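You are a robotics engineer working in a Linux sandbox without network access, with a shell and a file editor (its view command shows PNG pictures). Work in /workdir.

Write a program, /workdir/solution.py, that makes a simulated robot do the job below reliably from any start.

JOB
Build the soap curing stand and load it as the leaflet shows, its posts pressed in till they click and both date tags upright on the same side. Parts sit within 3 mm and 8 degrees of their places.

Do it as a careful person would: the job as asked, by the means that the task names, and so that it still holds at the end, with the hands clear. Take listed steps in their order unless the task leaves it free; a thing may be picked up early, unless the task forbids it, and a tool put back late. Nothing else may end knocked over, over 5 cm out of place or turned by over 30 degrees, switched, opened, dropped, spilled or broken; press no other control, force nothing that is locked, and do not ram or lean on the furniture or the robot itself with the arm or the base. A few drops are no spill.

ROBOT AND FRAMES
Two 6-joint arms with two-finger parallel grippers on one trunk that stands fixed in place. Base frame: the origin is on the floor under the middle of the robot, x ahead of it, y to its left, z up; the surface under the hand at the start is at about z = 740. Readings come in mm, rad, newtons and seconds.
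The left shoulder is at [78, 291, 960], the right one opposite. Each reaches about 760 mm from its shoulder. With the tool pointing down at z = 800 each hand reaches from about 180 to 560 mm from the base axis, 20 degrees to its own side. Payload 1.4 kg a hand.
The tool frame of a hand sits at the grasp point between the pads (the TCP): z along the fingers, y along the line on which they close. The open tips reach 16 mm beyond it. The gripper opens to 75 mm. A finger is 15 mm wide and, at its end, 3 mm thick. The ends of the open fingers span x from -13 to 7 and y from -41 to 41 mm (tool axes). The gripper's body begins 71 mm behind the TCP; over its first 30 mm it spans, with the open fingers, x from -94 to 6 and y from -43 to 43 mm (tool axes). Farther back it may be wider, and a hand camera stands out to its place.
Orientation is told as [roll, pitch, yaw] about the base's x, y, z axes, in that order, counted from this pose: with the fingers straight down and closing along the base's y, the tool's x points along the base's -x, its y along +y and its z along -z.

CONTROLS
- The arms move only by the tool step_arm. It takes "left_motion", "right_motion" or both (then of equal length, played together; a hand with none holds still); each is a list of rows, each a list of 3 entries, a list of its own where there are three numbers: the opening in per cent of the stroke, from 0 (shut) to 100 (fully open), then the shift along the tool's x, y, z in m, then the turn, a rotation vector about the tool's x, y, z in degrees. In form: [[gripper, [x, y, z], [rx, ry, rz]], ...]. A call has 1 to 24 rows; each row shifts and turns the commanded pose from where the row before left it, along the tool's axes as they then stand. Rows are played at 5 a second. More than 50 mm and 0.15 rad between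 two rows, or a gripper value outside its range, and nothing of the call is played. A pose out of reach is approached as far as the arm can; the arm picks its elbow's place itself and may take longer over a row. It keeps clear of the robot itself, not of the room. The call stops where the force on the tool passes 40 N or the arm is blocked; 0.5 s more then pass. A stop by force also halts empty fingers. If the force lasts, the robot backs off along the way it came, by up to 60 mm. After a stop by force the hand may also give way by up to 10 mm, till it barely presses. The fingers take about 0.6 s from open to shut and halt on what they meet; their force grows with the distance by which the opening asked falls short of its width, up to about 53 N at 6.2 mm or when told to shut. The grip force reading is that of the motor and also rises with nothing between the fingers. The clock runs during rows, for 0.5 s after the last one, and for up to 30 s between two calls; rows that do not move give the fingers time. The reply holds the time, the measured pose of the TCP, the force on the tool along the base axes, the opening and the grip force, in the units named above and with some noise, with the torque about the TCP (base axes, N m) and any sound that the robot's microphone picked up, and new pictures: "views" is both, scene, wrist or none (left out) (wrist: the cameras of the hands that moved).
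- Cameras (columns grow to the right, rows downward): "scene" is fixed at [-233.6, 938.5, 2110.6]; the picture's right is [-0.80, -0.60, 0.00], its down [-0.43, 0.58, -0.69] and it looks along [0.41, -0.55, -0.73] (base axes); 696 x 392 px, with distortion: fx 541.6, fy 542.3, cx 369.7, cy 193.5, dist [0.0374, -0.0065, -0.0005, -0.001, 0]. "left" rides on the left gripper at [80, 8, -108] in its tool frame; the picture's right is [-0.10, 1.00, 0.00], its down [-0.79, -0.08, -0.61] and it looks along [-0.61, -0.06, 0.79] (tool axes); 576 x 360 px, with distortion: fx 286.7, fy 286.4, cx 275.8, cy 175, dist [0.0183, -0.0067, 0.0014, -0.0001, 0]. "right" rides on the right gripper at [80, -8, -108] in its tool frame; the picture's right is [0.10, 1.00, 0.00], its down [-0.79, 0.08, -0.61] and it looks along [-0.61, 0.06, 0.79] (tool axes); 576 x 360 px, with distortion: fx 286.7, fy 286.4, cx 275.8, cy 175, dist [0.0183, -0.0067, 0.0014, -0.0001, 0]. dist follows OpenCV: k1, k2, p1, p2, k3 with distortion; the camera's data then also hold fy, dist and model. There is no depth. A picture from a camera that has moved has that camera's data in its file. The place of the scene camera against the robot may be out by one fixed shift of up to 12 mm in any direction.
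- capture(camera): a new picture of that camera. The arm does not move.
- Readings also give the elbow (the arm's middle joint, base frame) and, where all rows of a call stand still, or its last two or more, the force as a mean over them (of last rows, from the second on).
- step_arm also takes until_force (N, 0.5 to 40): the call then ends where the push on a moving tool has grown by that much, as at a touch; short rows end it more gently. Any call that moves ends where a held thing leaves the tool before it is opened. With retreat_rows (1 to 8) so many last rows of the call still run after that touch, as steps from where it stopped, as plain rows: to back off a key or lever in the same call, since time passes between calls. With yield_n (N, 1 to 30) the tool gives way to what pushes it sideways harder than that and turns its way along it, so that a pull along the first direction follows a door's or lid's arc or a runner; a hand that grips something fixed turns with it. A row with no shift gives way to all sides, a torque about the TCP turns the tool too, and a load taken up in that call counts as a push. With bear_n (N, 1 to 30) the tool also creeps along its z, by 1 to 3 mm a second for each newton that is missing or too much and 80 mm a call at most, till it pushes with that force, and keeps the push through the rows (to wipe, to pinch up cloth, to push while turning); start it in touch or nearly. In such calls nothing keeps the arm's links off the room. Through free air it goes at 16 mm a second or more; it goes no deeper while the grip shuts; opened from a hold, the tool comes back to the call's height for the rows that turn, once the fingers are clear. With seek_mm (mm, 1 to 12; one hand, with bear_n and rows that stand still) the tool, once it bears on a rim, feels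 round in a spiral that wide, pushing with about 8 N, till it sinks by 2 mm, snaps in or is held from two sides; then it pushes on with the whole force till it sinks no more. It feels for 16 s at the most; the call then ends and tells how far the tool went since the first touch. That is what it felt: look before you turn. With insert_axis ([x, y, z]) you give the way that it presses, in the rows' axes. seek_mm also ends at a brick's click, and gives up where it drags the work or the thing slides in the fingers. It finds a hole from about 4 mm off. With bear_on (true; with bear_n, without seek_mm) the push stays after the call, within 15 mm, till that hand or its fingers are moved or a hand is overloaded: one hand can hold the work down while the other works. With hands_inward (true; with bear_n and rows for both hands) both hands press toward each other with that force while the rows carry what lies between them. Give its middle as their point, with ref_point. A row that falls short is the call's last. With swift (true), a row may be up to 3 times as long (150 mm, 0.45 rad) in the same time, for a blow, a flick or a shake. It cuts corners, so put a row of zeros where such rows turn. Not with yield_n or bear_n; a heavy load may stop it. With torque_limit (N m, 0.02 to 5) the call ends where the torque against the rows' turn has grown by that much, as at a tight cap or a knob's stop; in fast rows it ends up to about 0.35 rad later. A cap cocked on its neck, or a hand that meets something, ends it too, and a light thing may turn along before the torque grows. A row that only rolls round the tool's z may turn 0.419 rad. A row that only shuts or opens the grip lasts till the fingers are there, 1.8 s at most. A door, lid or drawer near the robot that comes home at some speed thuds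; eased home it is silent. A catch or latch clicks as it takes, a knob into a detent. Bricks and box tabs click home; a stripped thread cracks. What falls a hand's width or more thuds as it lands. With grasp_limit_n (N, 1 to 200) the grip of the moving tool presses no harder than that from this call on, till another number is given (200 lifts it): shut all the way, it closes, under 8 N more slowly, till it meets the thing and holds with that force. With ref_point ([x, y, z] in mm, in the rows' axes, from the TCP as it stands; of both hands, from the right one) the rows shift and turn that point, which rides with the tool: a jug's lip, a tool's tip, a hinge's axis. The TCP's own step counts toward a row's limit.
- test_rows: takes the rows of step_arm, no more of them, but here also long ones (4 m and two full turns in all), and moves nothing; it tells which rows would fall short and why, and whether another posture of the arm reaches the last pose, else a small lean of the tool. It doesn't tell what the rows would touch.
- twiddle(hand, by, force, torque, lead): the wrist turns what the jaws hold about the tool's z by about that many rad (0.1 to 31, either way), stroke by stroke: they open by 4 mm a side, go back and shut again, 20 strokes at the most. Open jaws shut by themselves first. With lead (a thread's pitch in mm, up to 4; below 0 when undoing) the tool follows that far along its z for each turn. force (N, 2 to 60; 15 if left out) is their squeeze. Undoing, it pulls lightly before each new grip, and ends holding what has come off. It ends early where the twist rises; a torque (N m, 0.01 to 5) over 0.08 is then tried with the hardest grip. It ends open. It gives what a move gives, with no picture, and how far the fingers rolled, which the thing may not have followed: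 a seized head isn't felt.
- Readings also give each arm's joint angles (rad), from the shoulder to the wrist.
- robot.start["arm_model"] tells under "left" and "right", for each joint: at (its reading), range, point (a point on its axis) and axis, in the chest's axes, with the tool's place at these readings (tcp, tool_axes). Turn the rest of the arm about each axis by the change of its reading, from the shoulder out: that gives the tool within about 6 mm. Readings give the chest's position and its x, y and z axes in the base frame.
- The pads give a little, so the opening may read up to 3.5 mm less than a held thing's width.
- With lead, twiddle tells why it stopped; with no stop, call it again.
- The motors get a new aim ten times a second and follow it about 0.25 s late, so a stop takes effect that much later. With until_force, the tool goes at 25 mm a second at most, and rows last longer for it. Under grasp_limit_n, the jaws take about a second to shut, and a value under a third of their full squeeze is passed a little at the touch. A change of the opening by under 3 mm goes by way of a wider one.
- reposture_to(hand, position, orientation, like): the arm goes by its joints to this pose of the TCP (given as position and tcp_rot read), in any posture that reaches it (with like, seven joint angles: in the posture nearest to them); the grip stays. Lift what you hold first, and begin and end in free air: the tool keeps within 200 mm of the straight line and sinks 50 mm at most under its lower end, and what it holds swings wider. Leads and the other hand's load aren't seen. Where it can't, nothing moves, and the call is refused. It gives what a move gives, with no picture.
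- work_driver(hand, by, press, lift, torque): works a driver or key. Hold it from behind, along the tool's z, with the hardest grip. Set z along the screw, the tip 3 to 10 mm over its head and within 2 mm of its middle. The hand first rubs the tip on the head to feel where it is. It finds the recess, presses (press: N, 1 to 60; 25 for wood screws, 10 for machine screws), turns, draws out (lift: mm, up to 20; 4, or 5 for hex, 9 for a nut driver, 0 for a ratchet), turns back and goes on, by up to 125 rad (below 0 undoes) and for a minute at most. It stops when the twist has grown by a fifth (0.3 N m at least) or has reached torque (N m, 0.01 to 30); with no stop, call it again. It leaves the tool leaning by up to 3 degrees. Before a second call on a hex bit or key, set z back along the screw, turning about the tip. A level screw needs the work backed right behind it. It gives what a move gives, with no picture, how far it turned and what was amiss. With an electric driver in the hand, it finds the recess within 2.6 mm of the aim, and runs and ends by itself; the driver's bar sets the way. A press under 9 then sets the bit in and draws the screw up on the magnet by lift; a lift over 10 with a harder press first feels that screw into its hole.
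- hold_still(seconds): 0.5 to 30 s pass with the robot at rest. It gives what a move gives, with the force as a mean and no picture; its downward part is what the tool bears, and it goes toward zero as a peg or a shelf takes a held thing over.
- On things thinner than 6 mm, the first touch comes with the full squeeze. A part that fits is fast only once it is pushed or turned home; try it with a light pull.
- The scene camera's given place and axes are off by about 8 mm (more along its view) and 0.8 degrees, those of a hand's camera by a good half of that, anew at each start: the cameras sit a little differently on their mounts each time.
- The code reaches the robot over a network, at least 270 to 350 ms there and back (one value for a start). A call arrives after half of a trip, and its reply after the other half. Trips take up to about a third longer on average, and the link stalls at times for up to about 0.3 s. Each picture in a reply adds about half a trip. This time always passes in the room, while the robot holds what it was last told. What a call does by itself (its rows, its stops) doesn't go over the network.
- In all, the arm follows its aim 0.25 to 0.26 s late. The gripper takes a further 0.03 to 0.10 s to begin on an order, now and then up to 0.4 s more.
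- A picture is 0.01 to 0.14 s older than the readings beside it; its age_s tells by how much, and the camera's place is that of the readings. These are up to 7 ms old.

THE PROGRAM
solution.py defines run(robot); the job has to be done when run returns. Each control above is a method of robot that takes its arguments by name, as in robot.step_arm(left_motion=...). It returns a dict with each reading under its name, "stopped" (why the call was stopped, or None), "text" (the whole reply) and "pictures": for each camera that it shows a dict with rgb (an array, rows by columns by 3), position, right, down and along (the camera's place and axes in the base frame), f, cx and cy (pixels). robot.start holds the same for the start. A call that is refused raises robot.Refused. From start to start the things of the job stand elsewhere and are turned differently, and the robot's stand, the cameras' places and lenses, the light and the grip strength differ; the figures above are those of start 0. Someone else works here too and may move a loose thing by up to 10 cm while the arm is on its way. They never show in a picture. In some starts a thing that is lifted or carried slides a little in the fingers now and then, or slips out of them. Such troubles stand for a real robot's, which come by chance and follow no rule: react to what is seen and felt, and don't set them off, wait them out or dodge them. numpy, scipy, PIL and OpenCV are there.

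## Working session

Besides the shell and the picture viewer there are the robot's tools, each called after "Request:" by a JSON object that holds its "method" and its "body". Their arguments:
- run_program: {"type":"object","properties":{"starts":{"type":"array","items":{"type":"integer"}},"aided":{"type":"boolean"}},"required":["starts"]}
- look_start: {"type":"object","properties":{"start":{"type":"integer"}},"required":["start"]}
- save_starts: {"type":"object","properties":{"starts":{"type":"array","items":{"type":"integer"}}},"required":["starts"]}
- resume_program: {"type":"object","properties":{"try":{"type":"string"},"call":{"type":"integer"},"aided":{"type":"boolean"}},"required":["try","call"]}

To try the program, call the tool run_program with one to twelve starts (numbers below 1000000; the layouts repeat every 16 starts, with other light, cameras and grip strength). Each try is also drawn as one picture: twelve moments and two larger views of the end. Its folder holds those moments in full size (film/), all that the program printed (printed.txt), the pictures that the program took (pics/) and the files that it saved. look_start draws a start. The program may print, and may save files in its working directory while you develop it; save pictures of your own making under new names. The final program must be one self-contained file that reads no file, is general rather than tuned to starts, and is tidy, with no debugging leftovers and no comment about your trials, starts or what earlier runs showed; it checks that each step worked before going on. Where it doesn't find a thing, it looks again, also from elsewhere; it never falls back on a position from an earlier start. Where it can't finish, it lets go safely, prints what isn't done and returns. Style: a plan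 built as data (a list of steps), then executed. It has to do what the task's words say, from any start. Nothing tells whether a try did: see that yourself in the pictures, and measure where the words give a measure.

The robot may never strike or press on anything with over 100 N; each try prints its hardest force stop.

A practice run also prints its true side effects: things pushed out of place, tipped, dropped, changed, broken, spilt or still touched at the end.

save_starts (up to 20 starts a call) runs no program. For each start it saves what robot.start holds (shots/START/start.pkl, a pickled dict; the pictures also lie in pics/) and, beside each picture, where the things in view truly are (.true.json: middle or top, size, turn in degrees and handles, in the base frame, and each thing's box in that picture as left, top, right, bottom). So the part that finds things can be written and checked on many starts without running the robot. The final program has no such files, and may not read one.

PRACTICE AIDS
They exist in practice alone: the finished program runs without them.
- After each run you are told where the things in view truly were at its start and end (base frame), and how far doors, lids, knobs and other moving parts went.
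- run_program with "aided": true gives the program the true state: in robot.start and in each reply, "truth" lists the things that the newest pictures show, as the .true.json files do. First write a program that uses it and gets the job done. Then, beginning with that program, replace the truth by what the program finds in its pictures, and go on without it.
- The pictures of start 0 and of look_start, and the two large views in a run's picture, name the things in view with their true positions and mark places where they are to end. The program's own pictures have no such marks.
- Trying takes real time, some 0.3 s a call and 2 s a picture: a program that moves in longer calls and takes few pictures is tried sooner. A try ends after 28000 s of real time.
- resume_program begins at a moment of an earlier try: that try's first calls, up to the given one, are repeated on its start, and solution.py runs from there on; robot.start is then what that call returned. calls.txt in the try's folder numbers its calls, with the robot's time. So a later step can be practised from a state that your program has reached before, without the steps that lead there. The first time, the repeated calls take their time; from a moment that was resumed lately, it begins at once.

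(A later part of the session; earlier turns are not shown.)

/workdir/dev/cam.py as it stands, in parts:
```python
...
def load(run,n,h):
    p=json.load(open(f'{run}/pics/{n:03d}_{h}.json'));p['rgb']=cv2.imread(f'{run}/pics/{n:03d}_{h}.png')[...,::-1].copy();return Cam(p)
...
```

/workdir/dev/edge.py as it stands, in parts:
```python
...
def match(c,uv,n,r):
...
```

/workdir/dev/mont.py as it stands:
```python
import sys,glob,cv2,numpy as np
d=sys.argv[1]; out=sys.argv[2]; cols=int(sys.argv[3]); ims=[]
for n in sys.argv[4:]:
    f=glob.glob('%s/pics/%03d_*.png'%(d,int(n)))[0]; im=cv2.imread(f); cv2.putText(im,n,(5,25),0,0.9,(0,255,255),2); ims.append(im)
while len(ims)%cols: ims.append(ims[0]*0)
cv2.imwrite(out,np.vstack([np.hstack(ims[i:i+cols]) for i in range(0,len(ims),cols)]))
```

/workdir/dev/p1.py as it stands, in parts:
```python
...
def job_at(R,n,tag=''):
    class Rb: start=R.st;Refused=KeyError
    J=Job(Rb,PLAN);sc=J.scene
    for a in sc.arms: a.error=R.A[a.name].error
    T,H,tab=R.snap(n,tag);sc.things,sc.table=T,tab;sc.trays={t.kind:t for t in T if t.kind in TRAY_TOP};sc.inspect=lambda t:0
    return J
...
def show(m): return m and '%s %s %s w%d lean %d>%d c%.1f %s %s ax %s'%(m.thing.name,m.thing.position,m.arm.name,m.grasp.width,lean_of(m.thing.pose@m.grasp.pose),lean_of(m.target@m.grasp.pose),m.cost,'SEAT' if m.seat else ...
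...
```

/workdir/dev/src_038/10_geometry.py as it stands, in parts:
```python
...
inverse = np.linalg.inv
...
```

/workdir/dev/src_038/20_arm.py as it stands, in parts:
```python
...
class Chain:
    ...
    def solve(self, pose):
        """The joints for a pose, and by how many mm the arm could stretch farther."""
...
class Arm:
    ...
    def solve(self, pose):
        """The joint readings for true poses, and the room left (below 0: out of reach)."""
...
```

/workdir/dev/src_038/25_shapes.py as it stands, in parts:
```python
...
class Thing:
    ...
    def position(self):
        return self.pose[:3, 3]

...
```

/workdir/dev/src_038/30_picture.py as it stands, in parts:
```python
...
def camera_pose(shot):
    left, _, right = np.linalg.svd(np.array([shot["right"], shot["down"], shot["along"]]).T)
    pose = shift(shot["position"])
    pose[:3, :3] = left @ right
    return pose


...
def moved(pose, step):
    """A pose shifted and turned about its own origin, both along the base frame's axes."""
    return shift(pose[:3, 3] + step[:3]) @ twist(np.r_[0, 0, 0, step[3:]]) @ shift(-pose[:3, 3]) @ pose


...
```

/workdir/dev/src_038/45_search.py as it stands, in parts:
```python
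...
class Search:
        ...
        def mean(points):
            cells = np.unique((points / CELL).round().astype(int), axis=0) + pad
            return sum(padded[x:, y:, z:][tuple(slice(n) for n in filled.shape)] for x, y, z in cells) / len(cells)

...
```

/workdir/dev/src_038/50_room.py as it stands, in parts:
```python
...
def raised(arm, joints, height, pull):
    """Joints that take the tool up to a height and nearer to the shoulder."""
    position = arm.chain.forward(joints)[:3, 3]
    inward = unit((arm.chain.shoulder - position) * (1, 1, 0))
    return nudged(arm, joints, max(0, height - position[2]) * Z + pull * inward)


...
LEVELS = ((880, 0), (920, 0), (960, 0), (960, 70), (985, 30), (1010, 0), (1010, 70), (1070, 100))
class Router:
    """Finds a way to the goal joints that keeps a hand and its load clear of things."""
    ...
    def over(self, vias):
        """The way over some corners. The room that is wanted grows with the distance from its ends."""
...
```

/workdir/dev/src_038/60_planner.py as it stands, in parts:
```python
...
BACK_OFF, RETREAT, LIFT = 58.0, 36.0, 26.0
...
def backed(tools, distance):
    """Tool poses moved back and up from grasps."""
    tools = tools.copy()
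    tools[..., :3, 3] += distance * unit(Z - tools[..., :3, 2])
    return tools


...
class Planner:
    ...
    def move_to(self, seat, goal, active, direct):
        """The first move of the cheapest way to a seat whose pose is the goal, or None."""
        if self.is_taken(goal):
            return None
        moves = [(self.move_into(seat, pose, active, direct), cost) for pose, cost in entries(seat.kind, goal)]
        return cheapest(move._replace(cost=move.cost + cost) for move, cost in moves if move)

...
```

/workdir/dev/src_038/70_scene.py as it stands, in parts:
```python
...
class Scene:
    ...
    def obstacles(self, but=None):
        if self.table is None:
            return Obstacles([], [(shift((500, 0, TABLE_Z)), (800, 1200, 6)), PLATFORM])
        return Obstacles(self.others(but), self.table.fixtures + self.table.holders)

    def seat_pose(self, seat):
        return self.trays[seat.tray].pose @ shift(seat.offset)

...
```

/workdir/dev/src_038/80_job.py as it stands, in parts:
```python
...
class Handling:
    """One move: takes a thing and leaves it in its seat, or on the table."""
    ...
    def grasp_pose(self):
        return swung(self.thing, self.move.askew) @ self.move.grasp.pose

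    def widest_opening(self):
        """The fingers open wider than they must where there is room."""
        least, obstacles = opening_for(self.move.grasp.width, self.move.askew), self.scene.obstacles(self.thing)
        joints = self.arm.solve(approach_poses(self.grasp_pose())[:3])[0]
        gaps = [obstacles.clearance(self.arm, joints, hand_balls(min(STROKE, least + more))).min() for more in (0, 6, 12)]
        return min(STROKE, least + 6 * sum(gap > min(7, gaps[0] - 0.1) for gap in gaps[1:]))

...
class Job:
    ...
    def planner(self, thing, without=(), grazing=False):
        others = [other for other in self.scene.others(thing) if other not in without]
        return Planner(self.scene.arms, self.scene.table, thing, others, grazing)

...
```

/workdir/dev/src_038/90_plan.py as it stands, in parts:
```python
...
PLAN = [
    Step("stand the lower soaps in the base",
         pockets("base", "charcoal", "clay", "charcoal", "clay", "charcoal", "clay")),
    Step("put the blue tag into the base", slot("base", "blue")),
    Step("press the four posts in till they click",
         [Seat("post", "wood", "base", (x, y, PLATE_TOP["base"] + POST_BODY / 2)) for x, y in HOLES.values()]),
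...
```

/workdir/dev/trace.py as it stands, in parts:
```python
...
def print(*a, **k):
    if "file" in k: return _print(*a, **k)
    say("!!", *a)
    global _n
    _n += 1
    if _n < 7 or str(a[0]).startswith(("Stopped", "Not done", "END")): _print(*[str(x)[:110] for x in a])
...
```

View /workdir/v/m1.png

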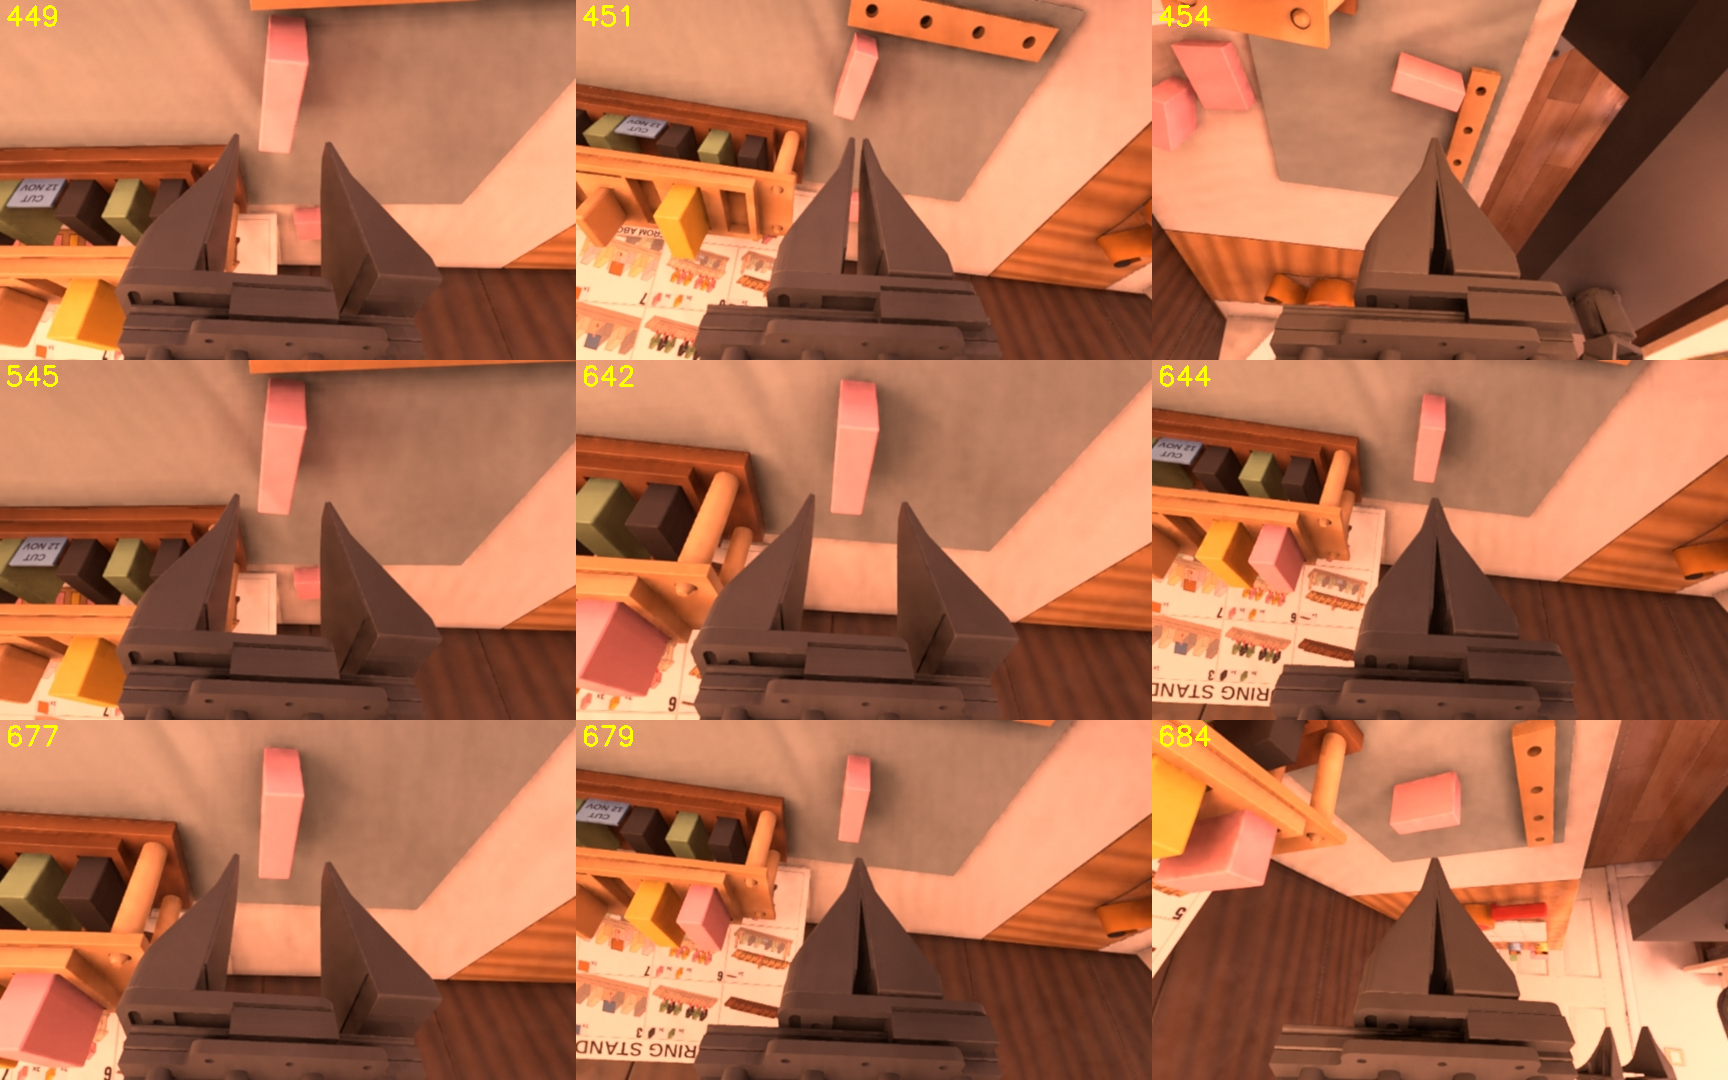

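```bash
cd /workdir && cat src/30_picture.py && sed -n 1,110p src/45_search.py && cat dev/p1.py; python dev/mont.py runs/038_start214 v/m1.png 3 708 712 716 720 722 735 743 756 763
```

```text
# ------------------------------------------------------------------------------ pictures

# Logs of red over green and of green over blue. Charcoal is a grey darker than what is round it.
COLOURS = {"grey": (0.04, 0.12), "charcoal": (0.17, 0.2), "clay": (-0.13, 0.35), "rose": (0.36, 0.03),
           "honey": (0.27, 1.05), "blue": (-0.25, -0.15), "orange": (0.36, 0.7), "wood": (0.27, 0.42),
           "brown": (0.42, 0.4)}
UNSEEN, GREY, CHARCOAL = -1, 0, 1
FINGER, BODY = 1, 2
# Some cameras pale a bright face by so much.
GLARE = 1.8


def unlike(logs, colour, paling=0.7):
    """How far the logs of colours are from a named colour, which pales in bright light."""
    red, green, blue = np.moveaxis(logs, -1, 0)
    strength = 1 - paling * (green - 4.95).clip(0)
    return np.hypot(red - green - strength * COLOURS[colour][0], 0.7 * (green - blue - strength * COLOURS[colour][1]))


def foreign(logs, thing):
    """How far the logs of colours are from a thing's. A seated one may glare; a held one has the white leaflet behind it."""
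    away = unlike(logs, thing.colour)
    if thing.gripped and thing.kind == "soap" and thing.colour != "charcoal":
        return away + (away - unlike(logs, "grey")).clip(0)
    return np.minimum(away, unlike(logs, thing.colour, GLARE)) if thing.seat else away


def camera_pose(shot):
    left, _, right = np.linalg.svd(np.array([shot["right"], shot["down"], shot["along"]]).T)
    pose = shift(shot["position"])
    pose[:3, :3] = left @ right
    return pose


class Picture:
    """A picture of a hand camera, with the pose that it was taken from."""

    def __init__(self, shot, arm):
        self.arm, self.width = arm, arm.width
        self.joints = arm.chain.solve(camera_pose(shot) @ inverse(arm.mount))[0]
        self.raw = cv2.GaussianBlur(np.asarray(shot["rgb"], np.uint8), (0, 0), 0.6)
        self.focal = np.array([shot["f"], shot.get("fy", shot["f"])])
        self.centre = np.array([shot["cx"], shot["cy"]])
        self.dist = np.array(shot.get("dist", np.zeros(5)), float)
        self.size = np.array(self.raw.shape[1::-1])
        self.update()

    def update(self):
        """Works out the true colours, the camera's pose, and which pixels the hand covers."""
        self.rgb = cv2.transform(self.raw, np.diag(self.arm.white_balance))
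        self.tool = self.arm.true(self.joints)
        self.pose = self.tool @ self.arm.eye
        self.hand = np.zeros(self.rgb.shape[:2], np.uint8)
        fingers = finger_points(self.width + 0.01)
        body = np.array(list(itertools.product((7, -94), (-46, 46), (-66, -100))), float)
        for part, mark in ((fingers[fingers[:, 1] > 0], FINGER), (fingers[fingers[:, 1] < 0], FINGER), (body, BODY)):
            pixels = self.project(carry(self.tool, part))
            cv2.fillConvexPoly(self.hand, cv2.convexHull(pixels.round().astype(np.int32)), mark)
        self.hand = cv2.dilate(self.hand, np.ones((9, 9), np.uint8))

    def local(self, points):
        return (points - self.pose[:3, 3]) @ self.pose[:3, :3]

    def project(self, points):
        local = self.local(points)
        x, y = np.moveaxis(local[..., :2] / np.maximum(local[..., 2:], 1), -1, 0).clip(-4, 4)
        k1, k2, p1, p2 = self.dist[:4]
        r2 = np.minimum(x * x + y * y, 2)
        radial = 1 + k1 * r2 + k2 * r2 * r2
        return self.centre + self.focal * np.stack([x * radial + 2 * p1 * x * y + p2 * (r2 + 2 * x * x),
                                                    y * radial + p1 * (r2 + 2 * y * y) + 2 * p2 * x * y], -1)

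    def sees(self, points, pixels):
        """Which points lie in the picture and not behind the hand."""
        inside = np.all((pixels > 2) & (pixels < self.size - 3), -1) & (self.local(points)[..., 2] > 20)
        whole = np.where(inside[..., None], pixels, 0).round().astype(int)
        in_tool = (points - self.tool[:3, 3]) @ self.tool[:3, :3]
        between = (abs(in_tool[..., 1]) < self.width / 2 + 2) & (self.width > 14) & (in_tool[..., 2] > -60)
        cover = self.hand[whole[..., 1], whole[..., 0]]
        return inside & ((cover == 0) | (in_tool[..., 0] > 9) | between & (cover == FINGER))

    def colours(self, pixels):
        """The colours at a two-dimensional array of pixels."""
        pixels = pixels.astype(np.float32)
        return cv2.remap(self.rgb, pixels[..., 0], pixels[..., 1], cv2.INTER_LINEAR,
                         borderMode=cv2.BORDER_REPLICATE).astype(np.float32)

    def named(self):
        """The number of the nearest named colour of each pixel."""
        logs = np.log(self.rgb.astype(np.float32) + 6)
        distances = [unlike(logs, colour) for colour in COLOURS]
        distances[CHARCOAL] += (logs[..., 1] > 4.8)
        named = np.argmin(distances, 0).astype(np.int8)
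        around = cv2.morphologyEx(logs[..., 1], cv2.MORPH_CLOSE, np.ones((91, 91), np.uint8))
        dark = (around - logs[..., 1] > 0.42) & (logs[..., 1] < 4.65)
        return np.where(named <= CHARCOAL, dark, named)

    def labels(self, points):
        """The number of the named colour at each point, or UNSEEN."""
        pixels = self.project(points)
        seen = self.sees(points, pixels)
        columns, rows = pixels[seen].round().astype(int).T
        found = np.full(seen.shape, UNSEEN, np.int8)
        found[seen] = self.named[rows, columns]
        return found


def hidden(eye, points, boxes, inset=0.3):
    """Which points have one of the boxes between them and the eye."""
    found = np.zeros(len(points), bool)
    way = eye - points + 1e-9
    for centre, half in boxes:
        low, high = (centre - half + inset - points) / way, (centre + half - inset - points) / way
        enter, leave = np.minimum(low, high).max(1), np.maximum(low, high).min(1)
        found |= (leave > np.maximum(enter, 0)) & (enter < 1)
    return found


def behind(picture, points, things):
    """Which points the picture can't show for one of the things."""
    found = np.zeros(len(points), bool)
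    for thing in things:
        back = inverse(thing.pose)
        found |= hidden(carry(back, picture.pose[:3, 3]), carry(back, points), thing.shape.boxes)
    return found


def visible_edges(picture, thing, pose, others=()):
    """Points on the edges that the picture shows of a thing, their outward normals and kinds.

    Gripped charcoal shows its creases better than its outline. A gripped post's top is in the hand's shade.
    A gripped tag is seen on edge: only its corners tell how it hangs, so they count threefold.
    A gripped soap's edges are thinned out where they are seen end on.
    """
    edges, boxes, rounding = thing.shape
    if thing.kind == "post":
        pose = pose @ turn(Z, heading(carry(inverse(pose), picture.pose[:3, 3])))
    eye = carry(inverse(pose), picture.pose[:3, 3])
    way = unit(eye - edges[:, :3])
    facing = np.stack([(way * edges[:, 3:6]).sum(1), (way * edges[:, 6:9]).sum(1)])
    front, back = facing > 0
    corner = (thing.gripped and thing.kind == "tag") & (edges[:, 3] == 0) & (edges[:, 6] == 0)
    crease = (facing.min(0) > 0.12) & (corner | (thing.gripped and thing.colour == "charcoal"))
    shaded = (edges[:, 2] > POST_BODY / 2) & (thing.gripped and thing.kind == "post")
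    keep = np.where(edges[:, 9] == RIM, front, front != back) & ~shaded | crease
    if thing.gripped and thing.kind == "soap":
        keep &= np.arange(len(edges)) * 0.618 % 1 < 1.5 * norm(np.cross(way, np.cross(edges[:, 3:6], edges[:, 6:9])))
    keep = np.repeat(np.arange(len(edges)), keep * (1 + 2 * corner))
    edges, kinds = edges[keep], np.where(crease, CREASE, edges[:, 9])[keep]
    points = edges[:, :3]
    normals = unit(np.cross(np.cross(edges[:, 3:6], edges[:, 6:9]), points - eye))
    outward = edges[:, 6:9] + edges[:, 3:6] * (kinds != RIM)[:, None]
    normals *= np.sign((normals * outward).sum(1))[:, None]
    points = points + rounding * np.where((kinds == CREASE)[:, None], unit(outward), normals)
    keep = np.ones(len(points), bool)
    if len(boxes) > 1:
        keep = ~hidden(eye, points, boxes) & ((kinds == RIM) | ~hidden(2 * points - eye, points, boxes))
    points, normals, kinds = carry(pose, points[keep]), normals[keep] @ pose[:3, :3].T, kinds[keep]
    keep = picture.sees(points, picture.project(points)) & ~behind(picture, points, others)
    return points[keep], normals[keep], kinds[keep]


def edge_strength(rgb, thing, kinds):
    """How much the colours along lines across a thing's edges look like leaving it, at each step."""
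    logs = np.log(rgb + 6)
    if thing.kind in TRAY_TOP:
        like = logs[..., 0] - logs[..., 2] * (kinds == OUTLINE)[:, None]
        return 0.95 * (like[:, 2:-6] - like[:, 6:-2])
    away, light = unlike(logs, thing.colour), logs[..., 1]
    own = (2.5 - foreign(logs[:, :-8], thing) / 0.12).clip(0, 1)
    if thing.colour == "charcoal":
        away, own = away + 0.7 * light, own * ((4.8 - light[:, :-8]) / 0.2).clip(0, 1)
    rise = np.sqrt((away[:, 6:-2] - away[:, 2:-6]).clip(0) * (away[:, 8:] - away[:, :-8]).clip(0))
    shading = (abs(light[:, 2:-6] - light[:, 6:-2]) - 0.03).clip(0, 0.2)
    if thing.gripped:
        near, far = norm(logs[:, 6:-2] - logs[:, 2:-6]), norm(logs[:, 8:] - logs[:, :-8])
        crease = 1.5 * (2 * near - far) if thing.kind == "tag" else 0.9 * np.sqrt(near * far)
        rise = np.where((kinds == CREASE)[:, None], np.maximum(crease, rise * (thing.kind != "tag")),
                        np.maximum(0.5 * np.sqrt(near * far), rise + 0.01)) - 0.01
    before_wood = thing.kind == "post" or thing.kind == "tag" and thing.seat
    return own * (rise + shading * (0.5 if before_wood else 0.2))


def match_edges(picture, thing, pixels, across, kinds, reach):
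    """How far outward each edge lies from where it is expected (pixels), and how clear it is."""
    steps = np.arange(-reach - 2, reach + 2.01, 0.5)
    line = pixels[:, None] + across[:, None] * steps[:, None]
    along = across[:, None, ::-1] * [1.3, -1.3]
    rgb = sum(picture.colours(line + k * along) for k in (-1, 0, 1)) / 3
    drop = edge_strength(rgb, thing, kinds)
    slope = norm(rgb[:, 4:-2] - rgb[:, 2:-4])
    peak = (slope[:, 1:-1] >= slope[:, :-2]) & (slope[:, 1:-1] > slope[:, 2:])
    worth = peak * np.sqrt(drop.clip(0, 0.5)) * np.exp(-0.8 * (steps[4:-4] / reach) ** 2)
    best, rows = worth.argmax(1), np.arange(len(pixels))
    before, top, after = (slope[rows, best + k] for k in range(3))
    offset = steps[best + 4] + 0.25 * (before - after) / np.minimum(before - 2 * top + after, -1e-6)
    clear = np.clip((drop[rows, best] - 0.02) / 0.1, 0, 1) * (worth.max(1) > 0)
    return offset.clip(-reach, reach), clear


Fit = namedtuple("Fit", "pose support samples information")


def moved(pose, step):
    """A pose shifted and turned about its own origin, both along the base frame's axes."""
    return shift(pose[:3, 3] + step[:3]) @ twist(np.r_[0, 0, 0, step[3:]]) @ shift(-pose[:3, 3]) @ pose


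def step_between(start, end):
    return np.r_[end[:3, 3] - start[:3, 3], cv2.Rodrigues(end[:3, :3] @ start[:3, :3].T)[0].ravel()]


def spread(along, degrees, axes=np.eye(3)):
    """The information matrix of a pose known to so many mm and degrees along the given axes."""
    sigma = np.r_[np.broadcast_to(along, 3), np.radians(np.broadcast_to(degrees, 3))]
    both = np.kron(np.eye(2), axes)
    return both @ np.diag(sigma ** -2.0) @ both.T


def fit_edges(pictures, thing, start, prior, reaches, others=(), expected=None):
    """Moves the thing's model from start onto its edges in the pictures.

    prior holds it to the expected pose. Each of several pictures may be off by a pixel or
    two. support counts the edge samples that agree in the end.
    """
    pose, expected, size = start, start if expected is None else expected, 6 + 2 * len(pictures)
    stiffness, slips = np.eye(size) * (0.5 if len(pictures) > 1 else 1e6), np.zeros(size - 6)
    stiffness[:6, :6] = prior
    for reach in reaches:
        rows, offsets, weights = [np.zeros((0, size))], [[]], [[]]
        for k, picture in enumerate(pictures):
            points, normals, kinds = visible_edges(picture, thing, pose, others)
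            if len(points):
                across, own = (normals @ picture.pose[:3, :3])[:, :2], slice(2 * k, 2 * k + 2)
                scale = picture.focal[0] / picture.local(points)[:, 2] / norm(across)
                row = np.zeros((len(points), size))
                row[:, :6] = np.c_[normals, np.cross(points - pose[:3, 3], normals)] * scale[:, None]
                row[:, 6:][:, own] = unit(across)
                offset, clear = match_edges(picture, thing, picture.project(points) + slips[own], unit(across),
                                            kinds, reach)
                rows.append(row)
                offsets.append(offset)
                weights.append(clear)
        rows, offsets, weights = np.vstack(rows), np.concatenate(offsets), np.concatenate(weights)
        astray, step = np.r_[step_between(expected, pose), slips], np.zeros(size)
        for k in range(4):
            weighted = rows.T * (0.3 * weights / (1 + ((offsets - rows @ step) * (2 + k) / reach) ** 2))
            step = np.linalg.solve(weighted @ rows + stiffness, weighted @ offsets - stiffness @ astray)
        pose, slips = moved(pose, step[:6]), slips + step[6:]
    agreed = weights * np.exp(-0.5 * ((offsets - rows @ step) / max(0.6, 0.25 * reach)) ** 2)
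    return Fit(pose, agreed.sum(), len(agreed), (weighted @ rows)[:6, :6])


def share(fit):
    return fit.support / max(fit.samples, 12)


def merit(fit):
    return fit.support * share(fit)


def seen_twice(pictures, thing, others):
    """Whether two pictures or more show a good part of a thing's outline."""
    return sum(len(visible_edges(picture, thing, thing.pose, others)[0]) > 20 for picture in pictures) > 1


def filling(pictures, thing, others):
    """Which part of a thing, as far as the pictures show it, has its colour."""
    centre, half = thing.shape.boxes[0]
    points = carry(thing.pose, centre + half * np.array(list(itertools.product((-0.7, -0.25, 0.25, 0.7), repeat=3))))
    alike = []
    for picture in pictures:
        pixels = picture.project(points)
        logs = np.log(picture.colours(pixels[None])[0] + 6)
        like = (foreign(logs, thing) < 0.24) & (logs[:, 1] < (4.8 if thing.colour == "charcoal" else 9))
        alike += like[picture.sees(points, pixels) & ~behind(picture, points, others)].tolist()
    return np.mean(alike) if alike else 0.0


# ------------------------------------------------------------- the table and what is on it
# Lengths on the table count from the place that is meant for the base.

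TABLE_X, TABLE_Y, MAT_X, MAT_Y = (-257, 282), 600, (-222, 62), 436
SILL_Y, SILL_Z = 527, (200, 290)
# So much is free of the counter that adjoins the table on the left.
COUNTER = 100
LEAFLET_FOOT, LEAFLET_LEAN, LEAFLET_HALF = 82, 30, np.array([2.0, 210.0, 150.0])
# The table's colour, in the terms of COLOURS.
TABLE_TINT = (0.1, 0.125)
PLATFORM = (shift((35, 0, 860)), (120, 428, 30))


def best_shift(pictures, borders, direction, shifts):
    """The shift at which pictures get darker across borders, each given as points and a step."""
    light = np.vstack([points - step for points, step in borders]) + shifts[:, None, None] * direction
    dark = np.vstack([points + step for points, step in borders]) + shifts[:, None, None] * direction
    total = np.zeros(len(shifts))
    for picture in pictures:
        pixels = picture.project(light), picture.project(dark)
        fall = np.log(picture.colours(pixels[0])[..., 2] + 6) - np.log(picture.colours(pixels[1])[..., 2] + 6)
        total += (fall.clip(-0.5, 0.5) * picture.sees(light, pixels[0]) * picture.sees(dark, pixels[1])).sum(1)
    return shifts[total.argmax()] * direction


class Table:
    """Where the table with its mat, the walls, the window sill and the leaflet are."""

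    def __init__(self, pictures, base):
        def line(start, end):
            return self.origin + np.linspace(start, end, 20)

        self.origin = np.r_[base.position[:2], TABLE_Z]
        shifts = np.arange(-160, 161, 2.0)
        self.origin += best_shift(pictures, [(line((x, -450, 0), (x, 450, 0)), 4 * np.sign(x) * X)
                                             for x in TABLE_X], X, shifts)
        self.origin += best_shift(pictures, [(line((-200, y, z), (50, y, z)), 4 * side * Y) for y, z, side in
                                             ((-TABLE_Y, 0, -1), (-MAT_Y, 6, 1), (MAT_Y, 6, -1))], Y, shifts)
        board = shift(self.origin + LEAFLET_FOOT * X) @ turn(Y, LEAFLET_LEAN) @ shift(LEAFLET_HALF[2] * Z)
        sides = [(carry(board, np.linspace((0, side, 0), (0, side, 0.9), 20) * LEAFLET_HALF), 5 * side * Y)
                 for side in (-1, 1)]
        board = shift(best_shift(pictures, sides, Y, shifts)) @ board
        self.leaflet = (board @ shift(40 * X), LEAFLET_HALF + (40, 3, 3))
        self.holders = []
        self.fixtures = [self.block(TABLE_X, (-900, 2000), (-60, -5)), self.block(MAT_X, (-MAT_Y, MAT_Y), (-50, 1)),
                         self.leaflet,
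                         self.block((TABLE_X[1], 600), (-900, 2000), (0, 900)),
                         self.block((-900, 600), (-900, -TABLE_Y), (0, 900)),
                         self.block((-900, 600), (-900, -SILL_Y), SILL_Z),
                         self.block(TABLE_X, (TABLE_Y + COUNTER, 2000), (0, 80)),
                         PLATFORM]

    def block(self, *ranges):
        ranges = np.array(ranges, float)
        return shift(self.origin + ranges.mean(1)), np.diff(ranges)[:, 0] / 2

    def inside(self, points, xs, half_width):
        """How far points lie inside a rectangle on the table."""
        x, y = np.moveaxis((points - self.origin)[..., :2], -1, 0)
        return np.minimum(np.minimum(x - xs[0], xs[1] - x), half_width - abs(y))

    def ground(self, points):
        return np.where(self.inside(points, MAT_X, MAT_Y) > 0, MAT_Z, TABLE_Z)

    def grid(self, cell, height):
        return floor_plan(self.origin[:2] + (TABLE_X[0], -TABLE_Y), (540, 2 * TABLE_Y), cell, height).reshape(-1, 3)

    def white_balance(self, pictures):
        """The gains of red, green and blue that give the bare table its colour in one camera's pictures."""
        points, logs = self.grid(10, TABLE_Z), []
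        bare = (self.inside(points, MAT_X, MAT_Y) < -25) & (self.inside(points, TABLE_X, TABLE_Y) > 25)
        points = points[bare & ((abs(points - self.leaflet[0][:3, 3])[:, 1] > 240) | (points[:, 0] < self.origin[0]))]
        for picture in pictures:
            pixels = picture.project(points)
            logs.append(np.log(picture.colours(pixels[None])[0] + 6)[picture.sees(points, pixels)])
        red, green, blue = np.vstack(logs).T
        return np.exp([TABLE_TINT[0] - np.median(red - green), 0, np.median(green - blue) - TABLE_TINT[1]])


# The ways in which a thing can rest: its turn, the height of its middle and the yaws that differ.
STANCES = {"soap": [(np.eye(4), 25, 180), (turn(X, 90), 11, 180), (turn(Y, 90), 35, 180)],
           "tag": [(np.eye(4), 20, 180), (turn(Y, 90), 1.5, 90)],
           "post": [(np.eye(4), 56, 1), (turn(Y, 90), 9, 360)],
           "base": [(np.eye(4), 0, 180)], "deck": [(np.eye(4), 0, 180)]}
# The ways in which it can lean on something after a fall.
LEANING = {"soap": [(turn(X, 30), 27, 360), (turn(X, 60), 22, 360), (turn(Y, 30), 39, 360), (turn(Y, 60), 42, 360)],
           "tag": [(turn(Y, 30), 18, 360), (turn(Y, 60), 11, 360)],
           "post": [(turn(Y, tilt), 5 + 50 * abs(np.cos(np.radians(tilt))), 360) for tilt in (25, 50, 70, 110, 130, 155)]}
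# The share of its edges by which a thing is surely known.
SURE = {"soap": 0.52, "tag": 0.44, "post": 0.42, "base": 0.4, "deck": 0.45}
CELL, POST_PITCH = np.array([5.0, 5.0, 10.0]), 52.0


class Search:
    """Finds things by the colours that several pictures agree on in a grid of space.

    With counter, the search goes on beyond the table's end. Only soaps stand out from its wood.
    """

    def __init__(self, pictures, table, centre, radius, top=850, counter=False):
        self.pictures, self.table = pictures, table
        low = np.maximum(centre[:2] - radius, table.origin[:2] + (TABLE_X[0], -TABLE_Y))
        high = np.minimum(centre[:2] + radius, table.origin[:2] + (TABLE_X[1], TABLE_Y + (COUNTER if counter else -20)))
        self.grid = np.moveaxis(np.mgrid[low[0]:high[0]:CELL[0], low[1]:high[1]:CELL[1],
                                         TABLE_Z + 6:top:CELL[2]], 0, -1).astype(np.float32)
        self.votes = np.zeros((len(COLOURS),) + self.grid.shape[:3], np.float32)
        for picture in pictures:
            labels = picture.labels(self.grid)
            weight = np.minimum(1, (380 / norm(self.grid - picture.pose[:3, 3])) ** 3)
            for number, votes in enumerate(self.votes):
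from ld import *
def job_at(R,n,tag=''):
    class Rb: start=R.st;Refused=KeyError
    J=Job(Rb,PLAN);sc=J.scene
    for a in sc.arms: a.error=R.A[a.name].error
    T,H,tab=R.snap(n,tag);sc.things,sc.table=T,tab;sc.trays={t.kind:t for t in T if t.kind in TRAY_TOP};sc.inspect=lambda t:0
    return J
def lean_of(M): return int(np.degrees(np.arctan2(-M[2,0],-M[2,2])))
def show(m): return m and '%s %s %s w%d lean %d>%d c%.1f %s %s ax %s'%(m.thing.name,m.thing.position,m.arm.name,m.grasp.width,lean_of(m.thing.pose@m.grasp.pose),lean_of(m.target@m.grasp.pose),m.cost,'SEAT' if m.seat else 'STAGE',m.target[:3,3],m.target[:3,2])
if __name__=='__main__':
    R=Run('024_start44')
    for n,tag in ((399,'move'),(418,'stock')):
        J=job_at(R,n,tag);sc=J.scene
        print([(t.name,t.position.round().tolist(),bool(t.seat)) for t in sc.things if t.kind in('post','base','deck')])
        t=[t for t in sc.things if t.kind=='post' and not t.seat][0];print(t.pose)
        seat=J.open_seats(PLAN[2])[0];print(sc.seat_pose(seat)[:3,3])
        pl=J.planner(t);b=pl.source.best()[0].reshape(2,-1);print(np.isfinite(b).sum(1))
        st=pl.choices([sc.seat_pose(seat)]);st.check(0,pl.obstacles,leaving=True);g=st.best()[0].reshape(2,-1)
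        for k,a in enumerate(sc.arms): print(a.name,'src',[(i,round(float(c),1)) for i,c in enumerate(b[k]) if np.isfinite(c)],'goal',[(i,round(float(c),1)) for i,c in enumerate(g[k]) if np.isfinite(c)])
        t0=time.time();m=pl.move_to(seat,sc.seat_pose(seat),sc.arms[1],False);print(show(m),time.time()-t0)
```

View /workdir/v/m1.png

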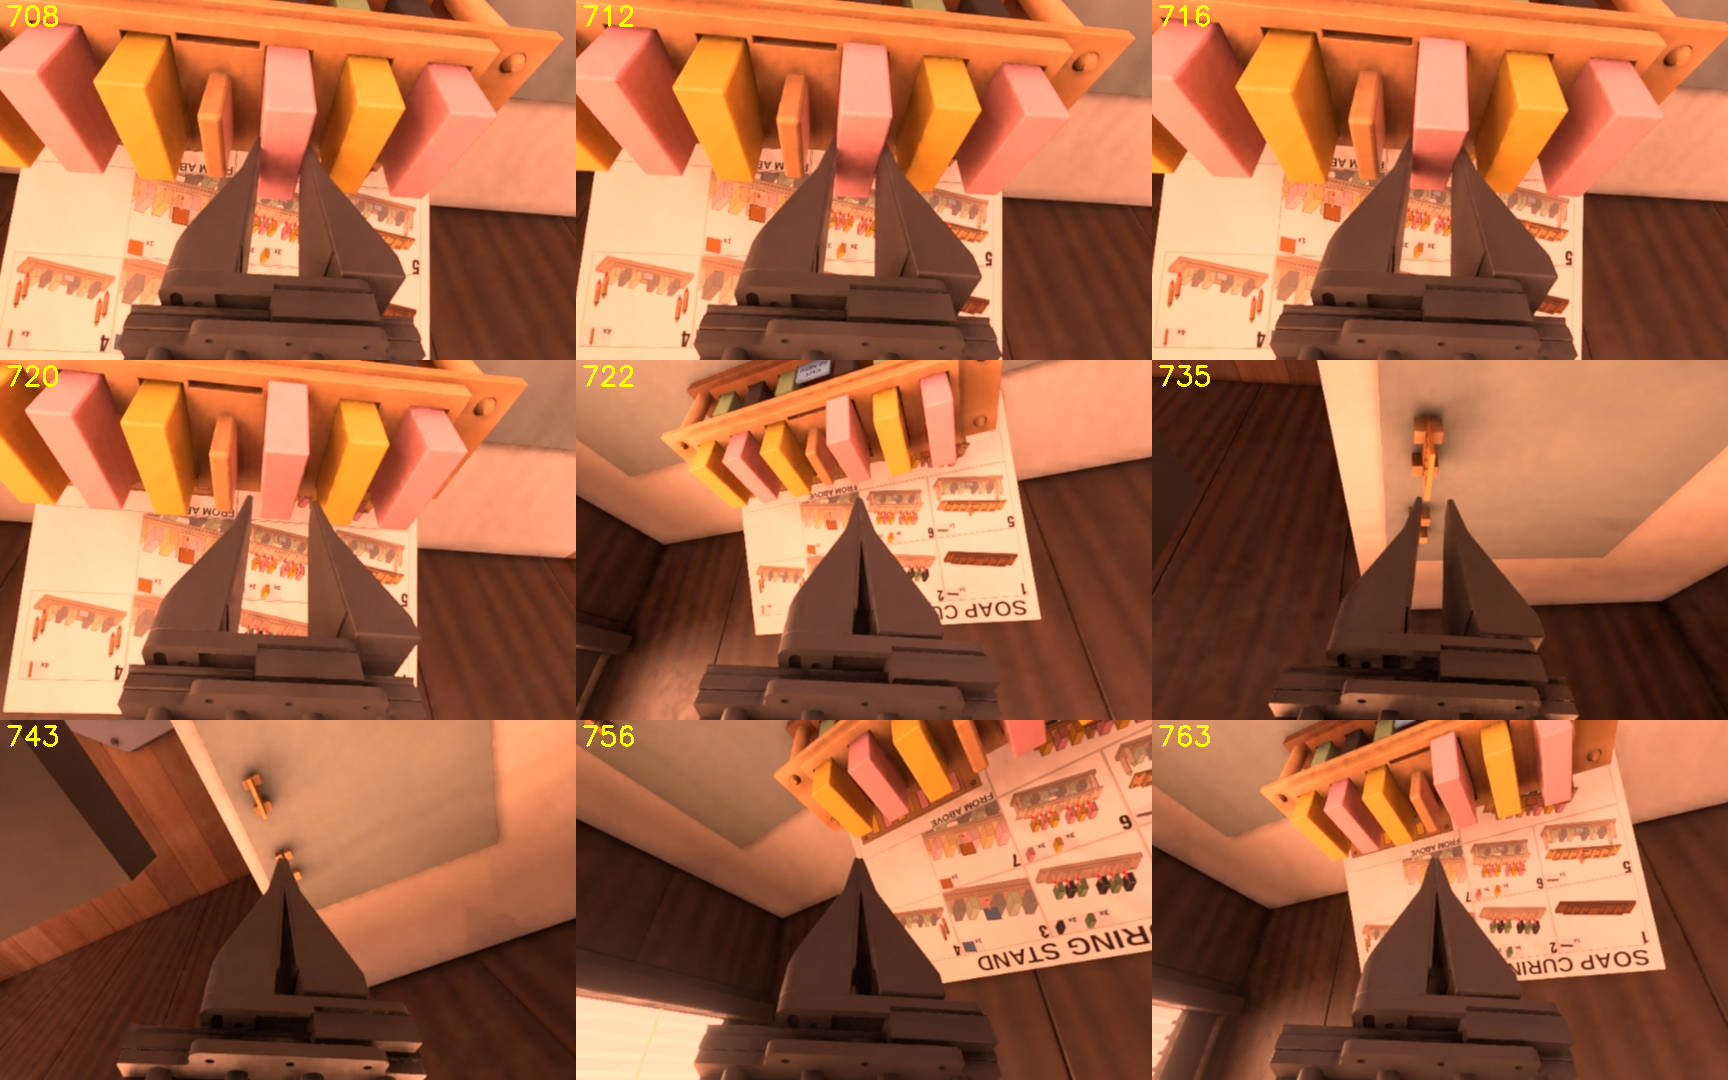

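```bash
cd /workdir/dev && cat > t50.py <<'EOF'
import os;os.environ['NOWB']='1'
from p1 import *
import json
R=Run('037_start156')
T=open(R.d+'/log.txt').read().split('\n')
import re
last=0;moves=[]
for l in T:
    m=re.match(r'   #(\d+)',l)
    if m: last=int(m[1])
    if l.startswith('MOVE'): moves.append((last,l))
for n,l in moves[-9:]: print(n,l[:130])
n=[n for n,l in moves if 'honey' in l and re.search(r'\[ ?6\d\d.* -6\d\d',l)][0]
J=job_at(R,n,'move');sc=J.scene;arm=sc.arms[0]
j=json.load(open('/workdir/runs/038_start220/pics/451_right.json'))
arm.joints=arm.chain.solve(camera_pose(j)@inverse(arm.mount))[0];arm.width=30
th=[t for t in sc.things if t.colour=='honey' and t.position[1]<-600 and t.position[0]>550][0]
seat=[s for s in PLAN[4].seats if s.colour=='honey'][1]
rng=np.random.default_rng(0);base=th.pose
for k in range(8):
    th.pose=moved(base,np.r_[rng.normal(0,2,2),0,0,0,rng.normal(0,.02)])
    m=J.planner(th).move_to(seat,sc.seat_pose(seat),arm,False);print(show(m))
    if not m: continue
    H=Handling(sc,m);arm.opening=H.widest_opening()
    goal,room=arm.solve(backed(H.grasp_pose(),BACK_OFF))
    r=Router(arm,goal,sc.obstacles(),22)
    ws=[r.over([])]+[r.over([raised(arm,e,h,p) for e in (arm.joints,goal)]) for h,p in LEVELS]
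    print('  open',arm.opening,'lack/worst',[(round(w.lack,1),round(w.worst,1)) for w in ws])
EOF
timeout 200 python t50.py 2>&1 | sed 's/np.float64//g' | cut -c1-260; cd ..; python - <<'EOF'
import cv2,numpy as np
for n,pts in ((449,[(280,100),(285,40),(400,120),(540,180),(60,100)]),(720,[(285,70),(60,60),(160,60),(550,150),(100,300),(380,30)]),(735,[(275,80),(277,110),(350,100),(300,230)])):
    im=cv2.imread('runs/038_start214/pics/%d_right.png'%n)[...,::-1];print(n,[im[y,x].tolist() for x,y in pts],(im[...,0]>=250).mean().round(2))
EOF
```

```text
349 MOVE honey soap [ 379.3 -625.2  765.4] right w22 lean 30>30 askew 0 cost 0.7 SEAT [584.2 -94.4 879. ]
362 MOVE honey soap [ 515.3 -501.7  771.7] right w22 lean 30>30 askew 0 cost 0.7 SEAT [584.2 -94.4 879. ]
378 MOVE rose soap [456.4 123.4 771.5] right w22 lean 30>30 askew 0 cost 0.8 SEAT [ 583.7 -251.6  879. ]
394 MOVE rose soap [568.1 332.4 765.9] left w22 lean 52>52 askew 0 cost 2.4 SEAT [584.3 -51.9 879. ]
411 MOVE rose soap [541.7  87.1 771.8] right w22 lean 37>37 askew 0 cost 3.0 SEAT [ 584. -137.  879.]
430 MOVE honey soap [ 620.8 -641.5  751.6] right w50 lean 51>-37 askew -20 cost 13.6 STAGE [433.9 -83.  781. ]
444 MOVE honey soap [437.3 -86.7 781.9] right w22 lean 45>-45 askew 0 cost 5.2 STAGE [433.9 -83.  771. ]
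458 MOVE honey soap [433.4 -80.3 773.4] right w22 lean 21>22 askew 0 cost 0.7 SEAT [ 583.8 -209.1  879. ]
478 MOVE orange tag [ 395.3 -433.4  766.8] right w3 lean 14>14 askew 0.0 cost 1.4 SEAT [ 547.  -172.9  874. ]
honey soap [ 621.04 -641.8   751.64] right w50 lean 51>-37 c13.6 STAGE [433.93 -83.02 781.  ] ax [0.87 0.5  0.  ]
  open 75.0 lack/worst [((31.9), (-13.9)), ((24.6), (-7.2)), ((21.4), (-3.8)), ((24.0), (-6.2)), ((6.3), (0.9)), ((16.4), (-1.4)), ((23.5), (-6.0)), ((10.6), (-0.4)), ((13.2), (-0.9))]
honey soap [ 621.   -642.61  751.64] right w50 lean 51>-37 c13.6 STAGE [433.93 -83.02 781.  ] ax [0.87 0.5  0.  ]
  open 75.0 lack/worst [((31.9), (-13.9)), ((24.5), (-7.2)), ((21.3), (-4.4)), ((24.6), (-6.8)), ((6.8), (0.4)), ((16.9), (-2.0)), ((24.1), (-6.6)), ((11.0), (-1.0)), ((13.6), (-1.5))]
honey soap [ 623.39 -639.64  751.64] right w50 lean 51>-37 c13.7 STAGE [433.93 -83.02 781.  ] ax [0.87 0.5  0.  ]
  open 75.0 lack/worst [((31.6), (-13.6)), ((24.5), (-7.2)), ((21.2), (-3.2)), ((20.8), (-2.9)), ((4.5), (1.7)), ((13.7), (1.7)), ((21.2), (-3.2)), ((8.6), (1.7)), ((11.0), (1.7))]
honey soap [ 618.25 -642.79  751.64] right w50 lean 51>-37 c13.6 STAGE [433.93 -83.02 781.  ] ax [0.87 0.5  0.  ]
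  open 75.0 lack/worst [((32.1), (-14.1)), ((24.6), (-7.3)), ((21.5), (-4.3)), ((24.4), (-6.7)), ((6.7), (0.5)), ((16.8), (-1.9)), ((24.9), (-7.3)), ((10.9), (-1.0)), ((13.3), (-1.3))]
honey soap [ 616.14 -641.98  751.64] right w50 lean 51>-37 c13.7 STAGE [433.93 -83.02 781.  ] ax [0.87 0.5  0.  ]
  open 75.0 lack/worst [((32.3), (-14.3)), ((24.7), (-7.3)), ((21.5), (-3.5)), ((22.4), (-4.7)), ((5.5), (1.7)), ((15.3), (-0.0)), ((24.6), (-6.7)), ((9.7), (1.1)), ((11.9), (0.5))]
honey soap [ 619.32 -642.63  751.64] right w50 lean 51>-37 c13.6 STAGE [433.93 -83.02 781.  ] ax [0.87 0.5  0.  ]
  open 75.0 lack/worst [((32.0), (-14.0)), ((24.5), (-7.2)), ((21.4), (-3.8)), ((23.9), (-6.2)), ((6.4), (0.9)), ((16.4), (-1.5)), ((24.4), (-6.8)), ((10.6), (-0.6)), ((12.9), (-0.9))]
honey soap [ 621.61 -639.45  751.64] right w50 lean 51>-37 c13.7 STAGE [433.93 -83.02 781.  ] ax [0.87 0.5  0.  ]
  open 75.0 lack/worst [((31.9), (-13.9)), ((24.6), (-7.3)), ((21.4), (-3.4)), ((20.9), (-3.2)), ((4.6), (1.7)), ((13.7), (1.5)), ((21.6), (-3.6)), ((8.7), (1.7)), ((11.0), (1.7))]
honey soap [ 623.52 -642.87  751.64] right w50 lean 51>-37 c13.6 STAGE [433.93 -83.02 781.  ] ax [0.87 0.5  0.  ]
  open 75.0 lack/worst [((31.6), (-13.6)), ((24.4), (-7.4)), ((21.4), (-4.6)), ((24.7), (-7.1)), ((7.0), (-0.0)), ((16.9), (-2.3)), ((23.6), (-6.2)), ((11.2), (-1.4)), ((13.6), (-1.8))]
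449 [[255, 171, 138], [254, 118, 101], [206, 138, 104], [254, 190, 145], [244, 166, 123]] 0.15
720 [[255, 189, 154], [255, 179, 139], [255, 186, 64], [255, 164, 121], [255, 224, 172], [255, 147, 73]] 0.42
735 [[207, 93, 39], [255, 166, 74], [223, 149, 106], [49, 25, 15]] 0.06
```

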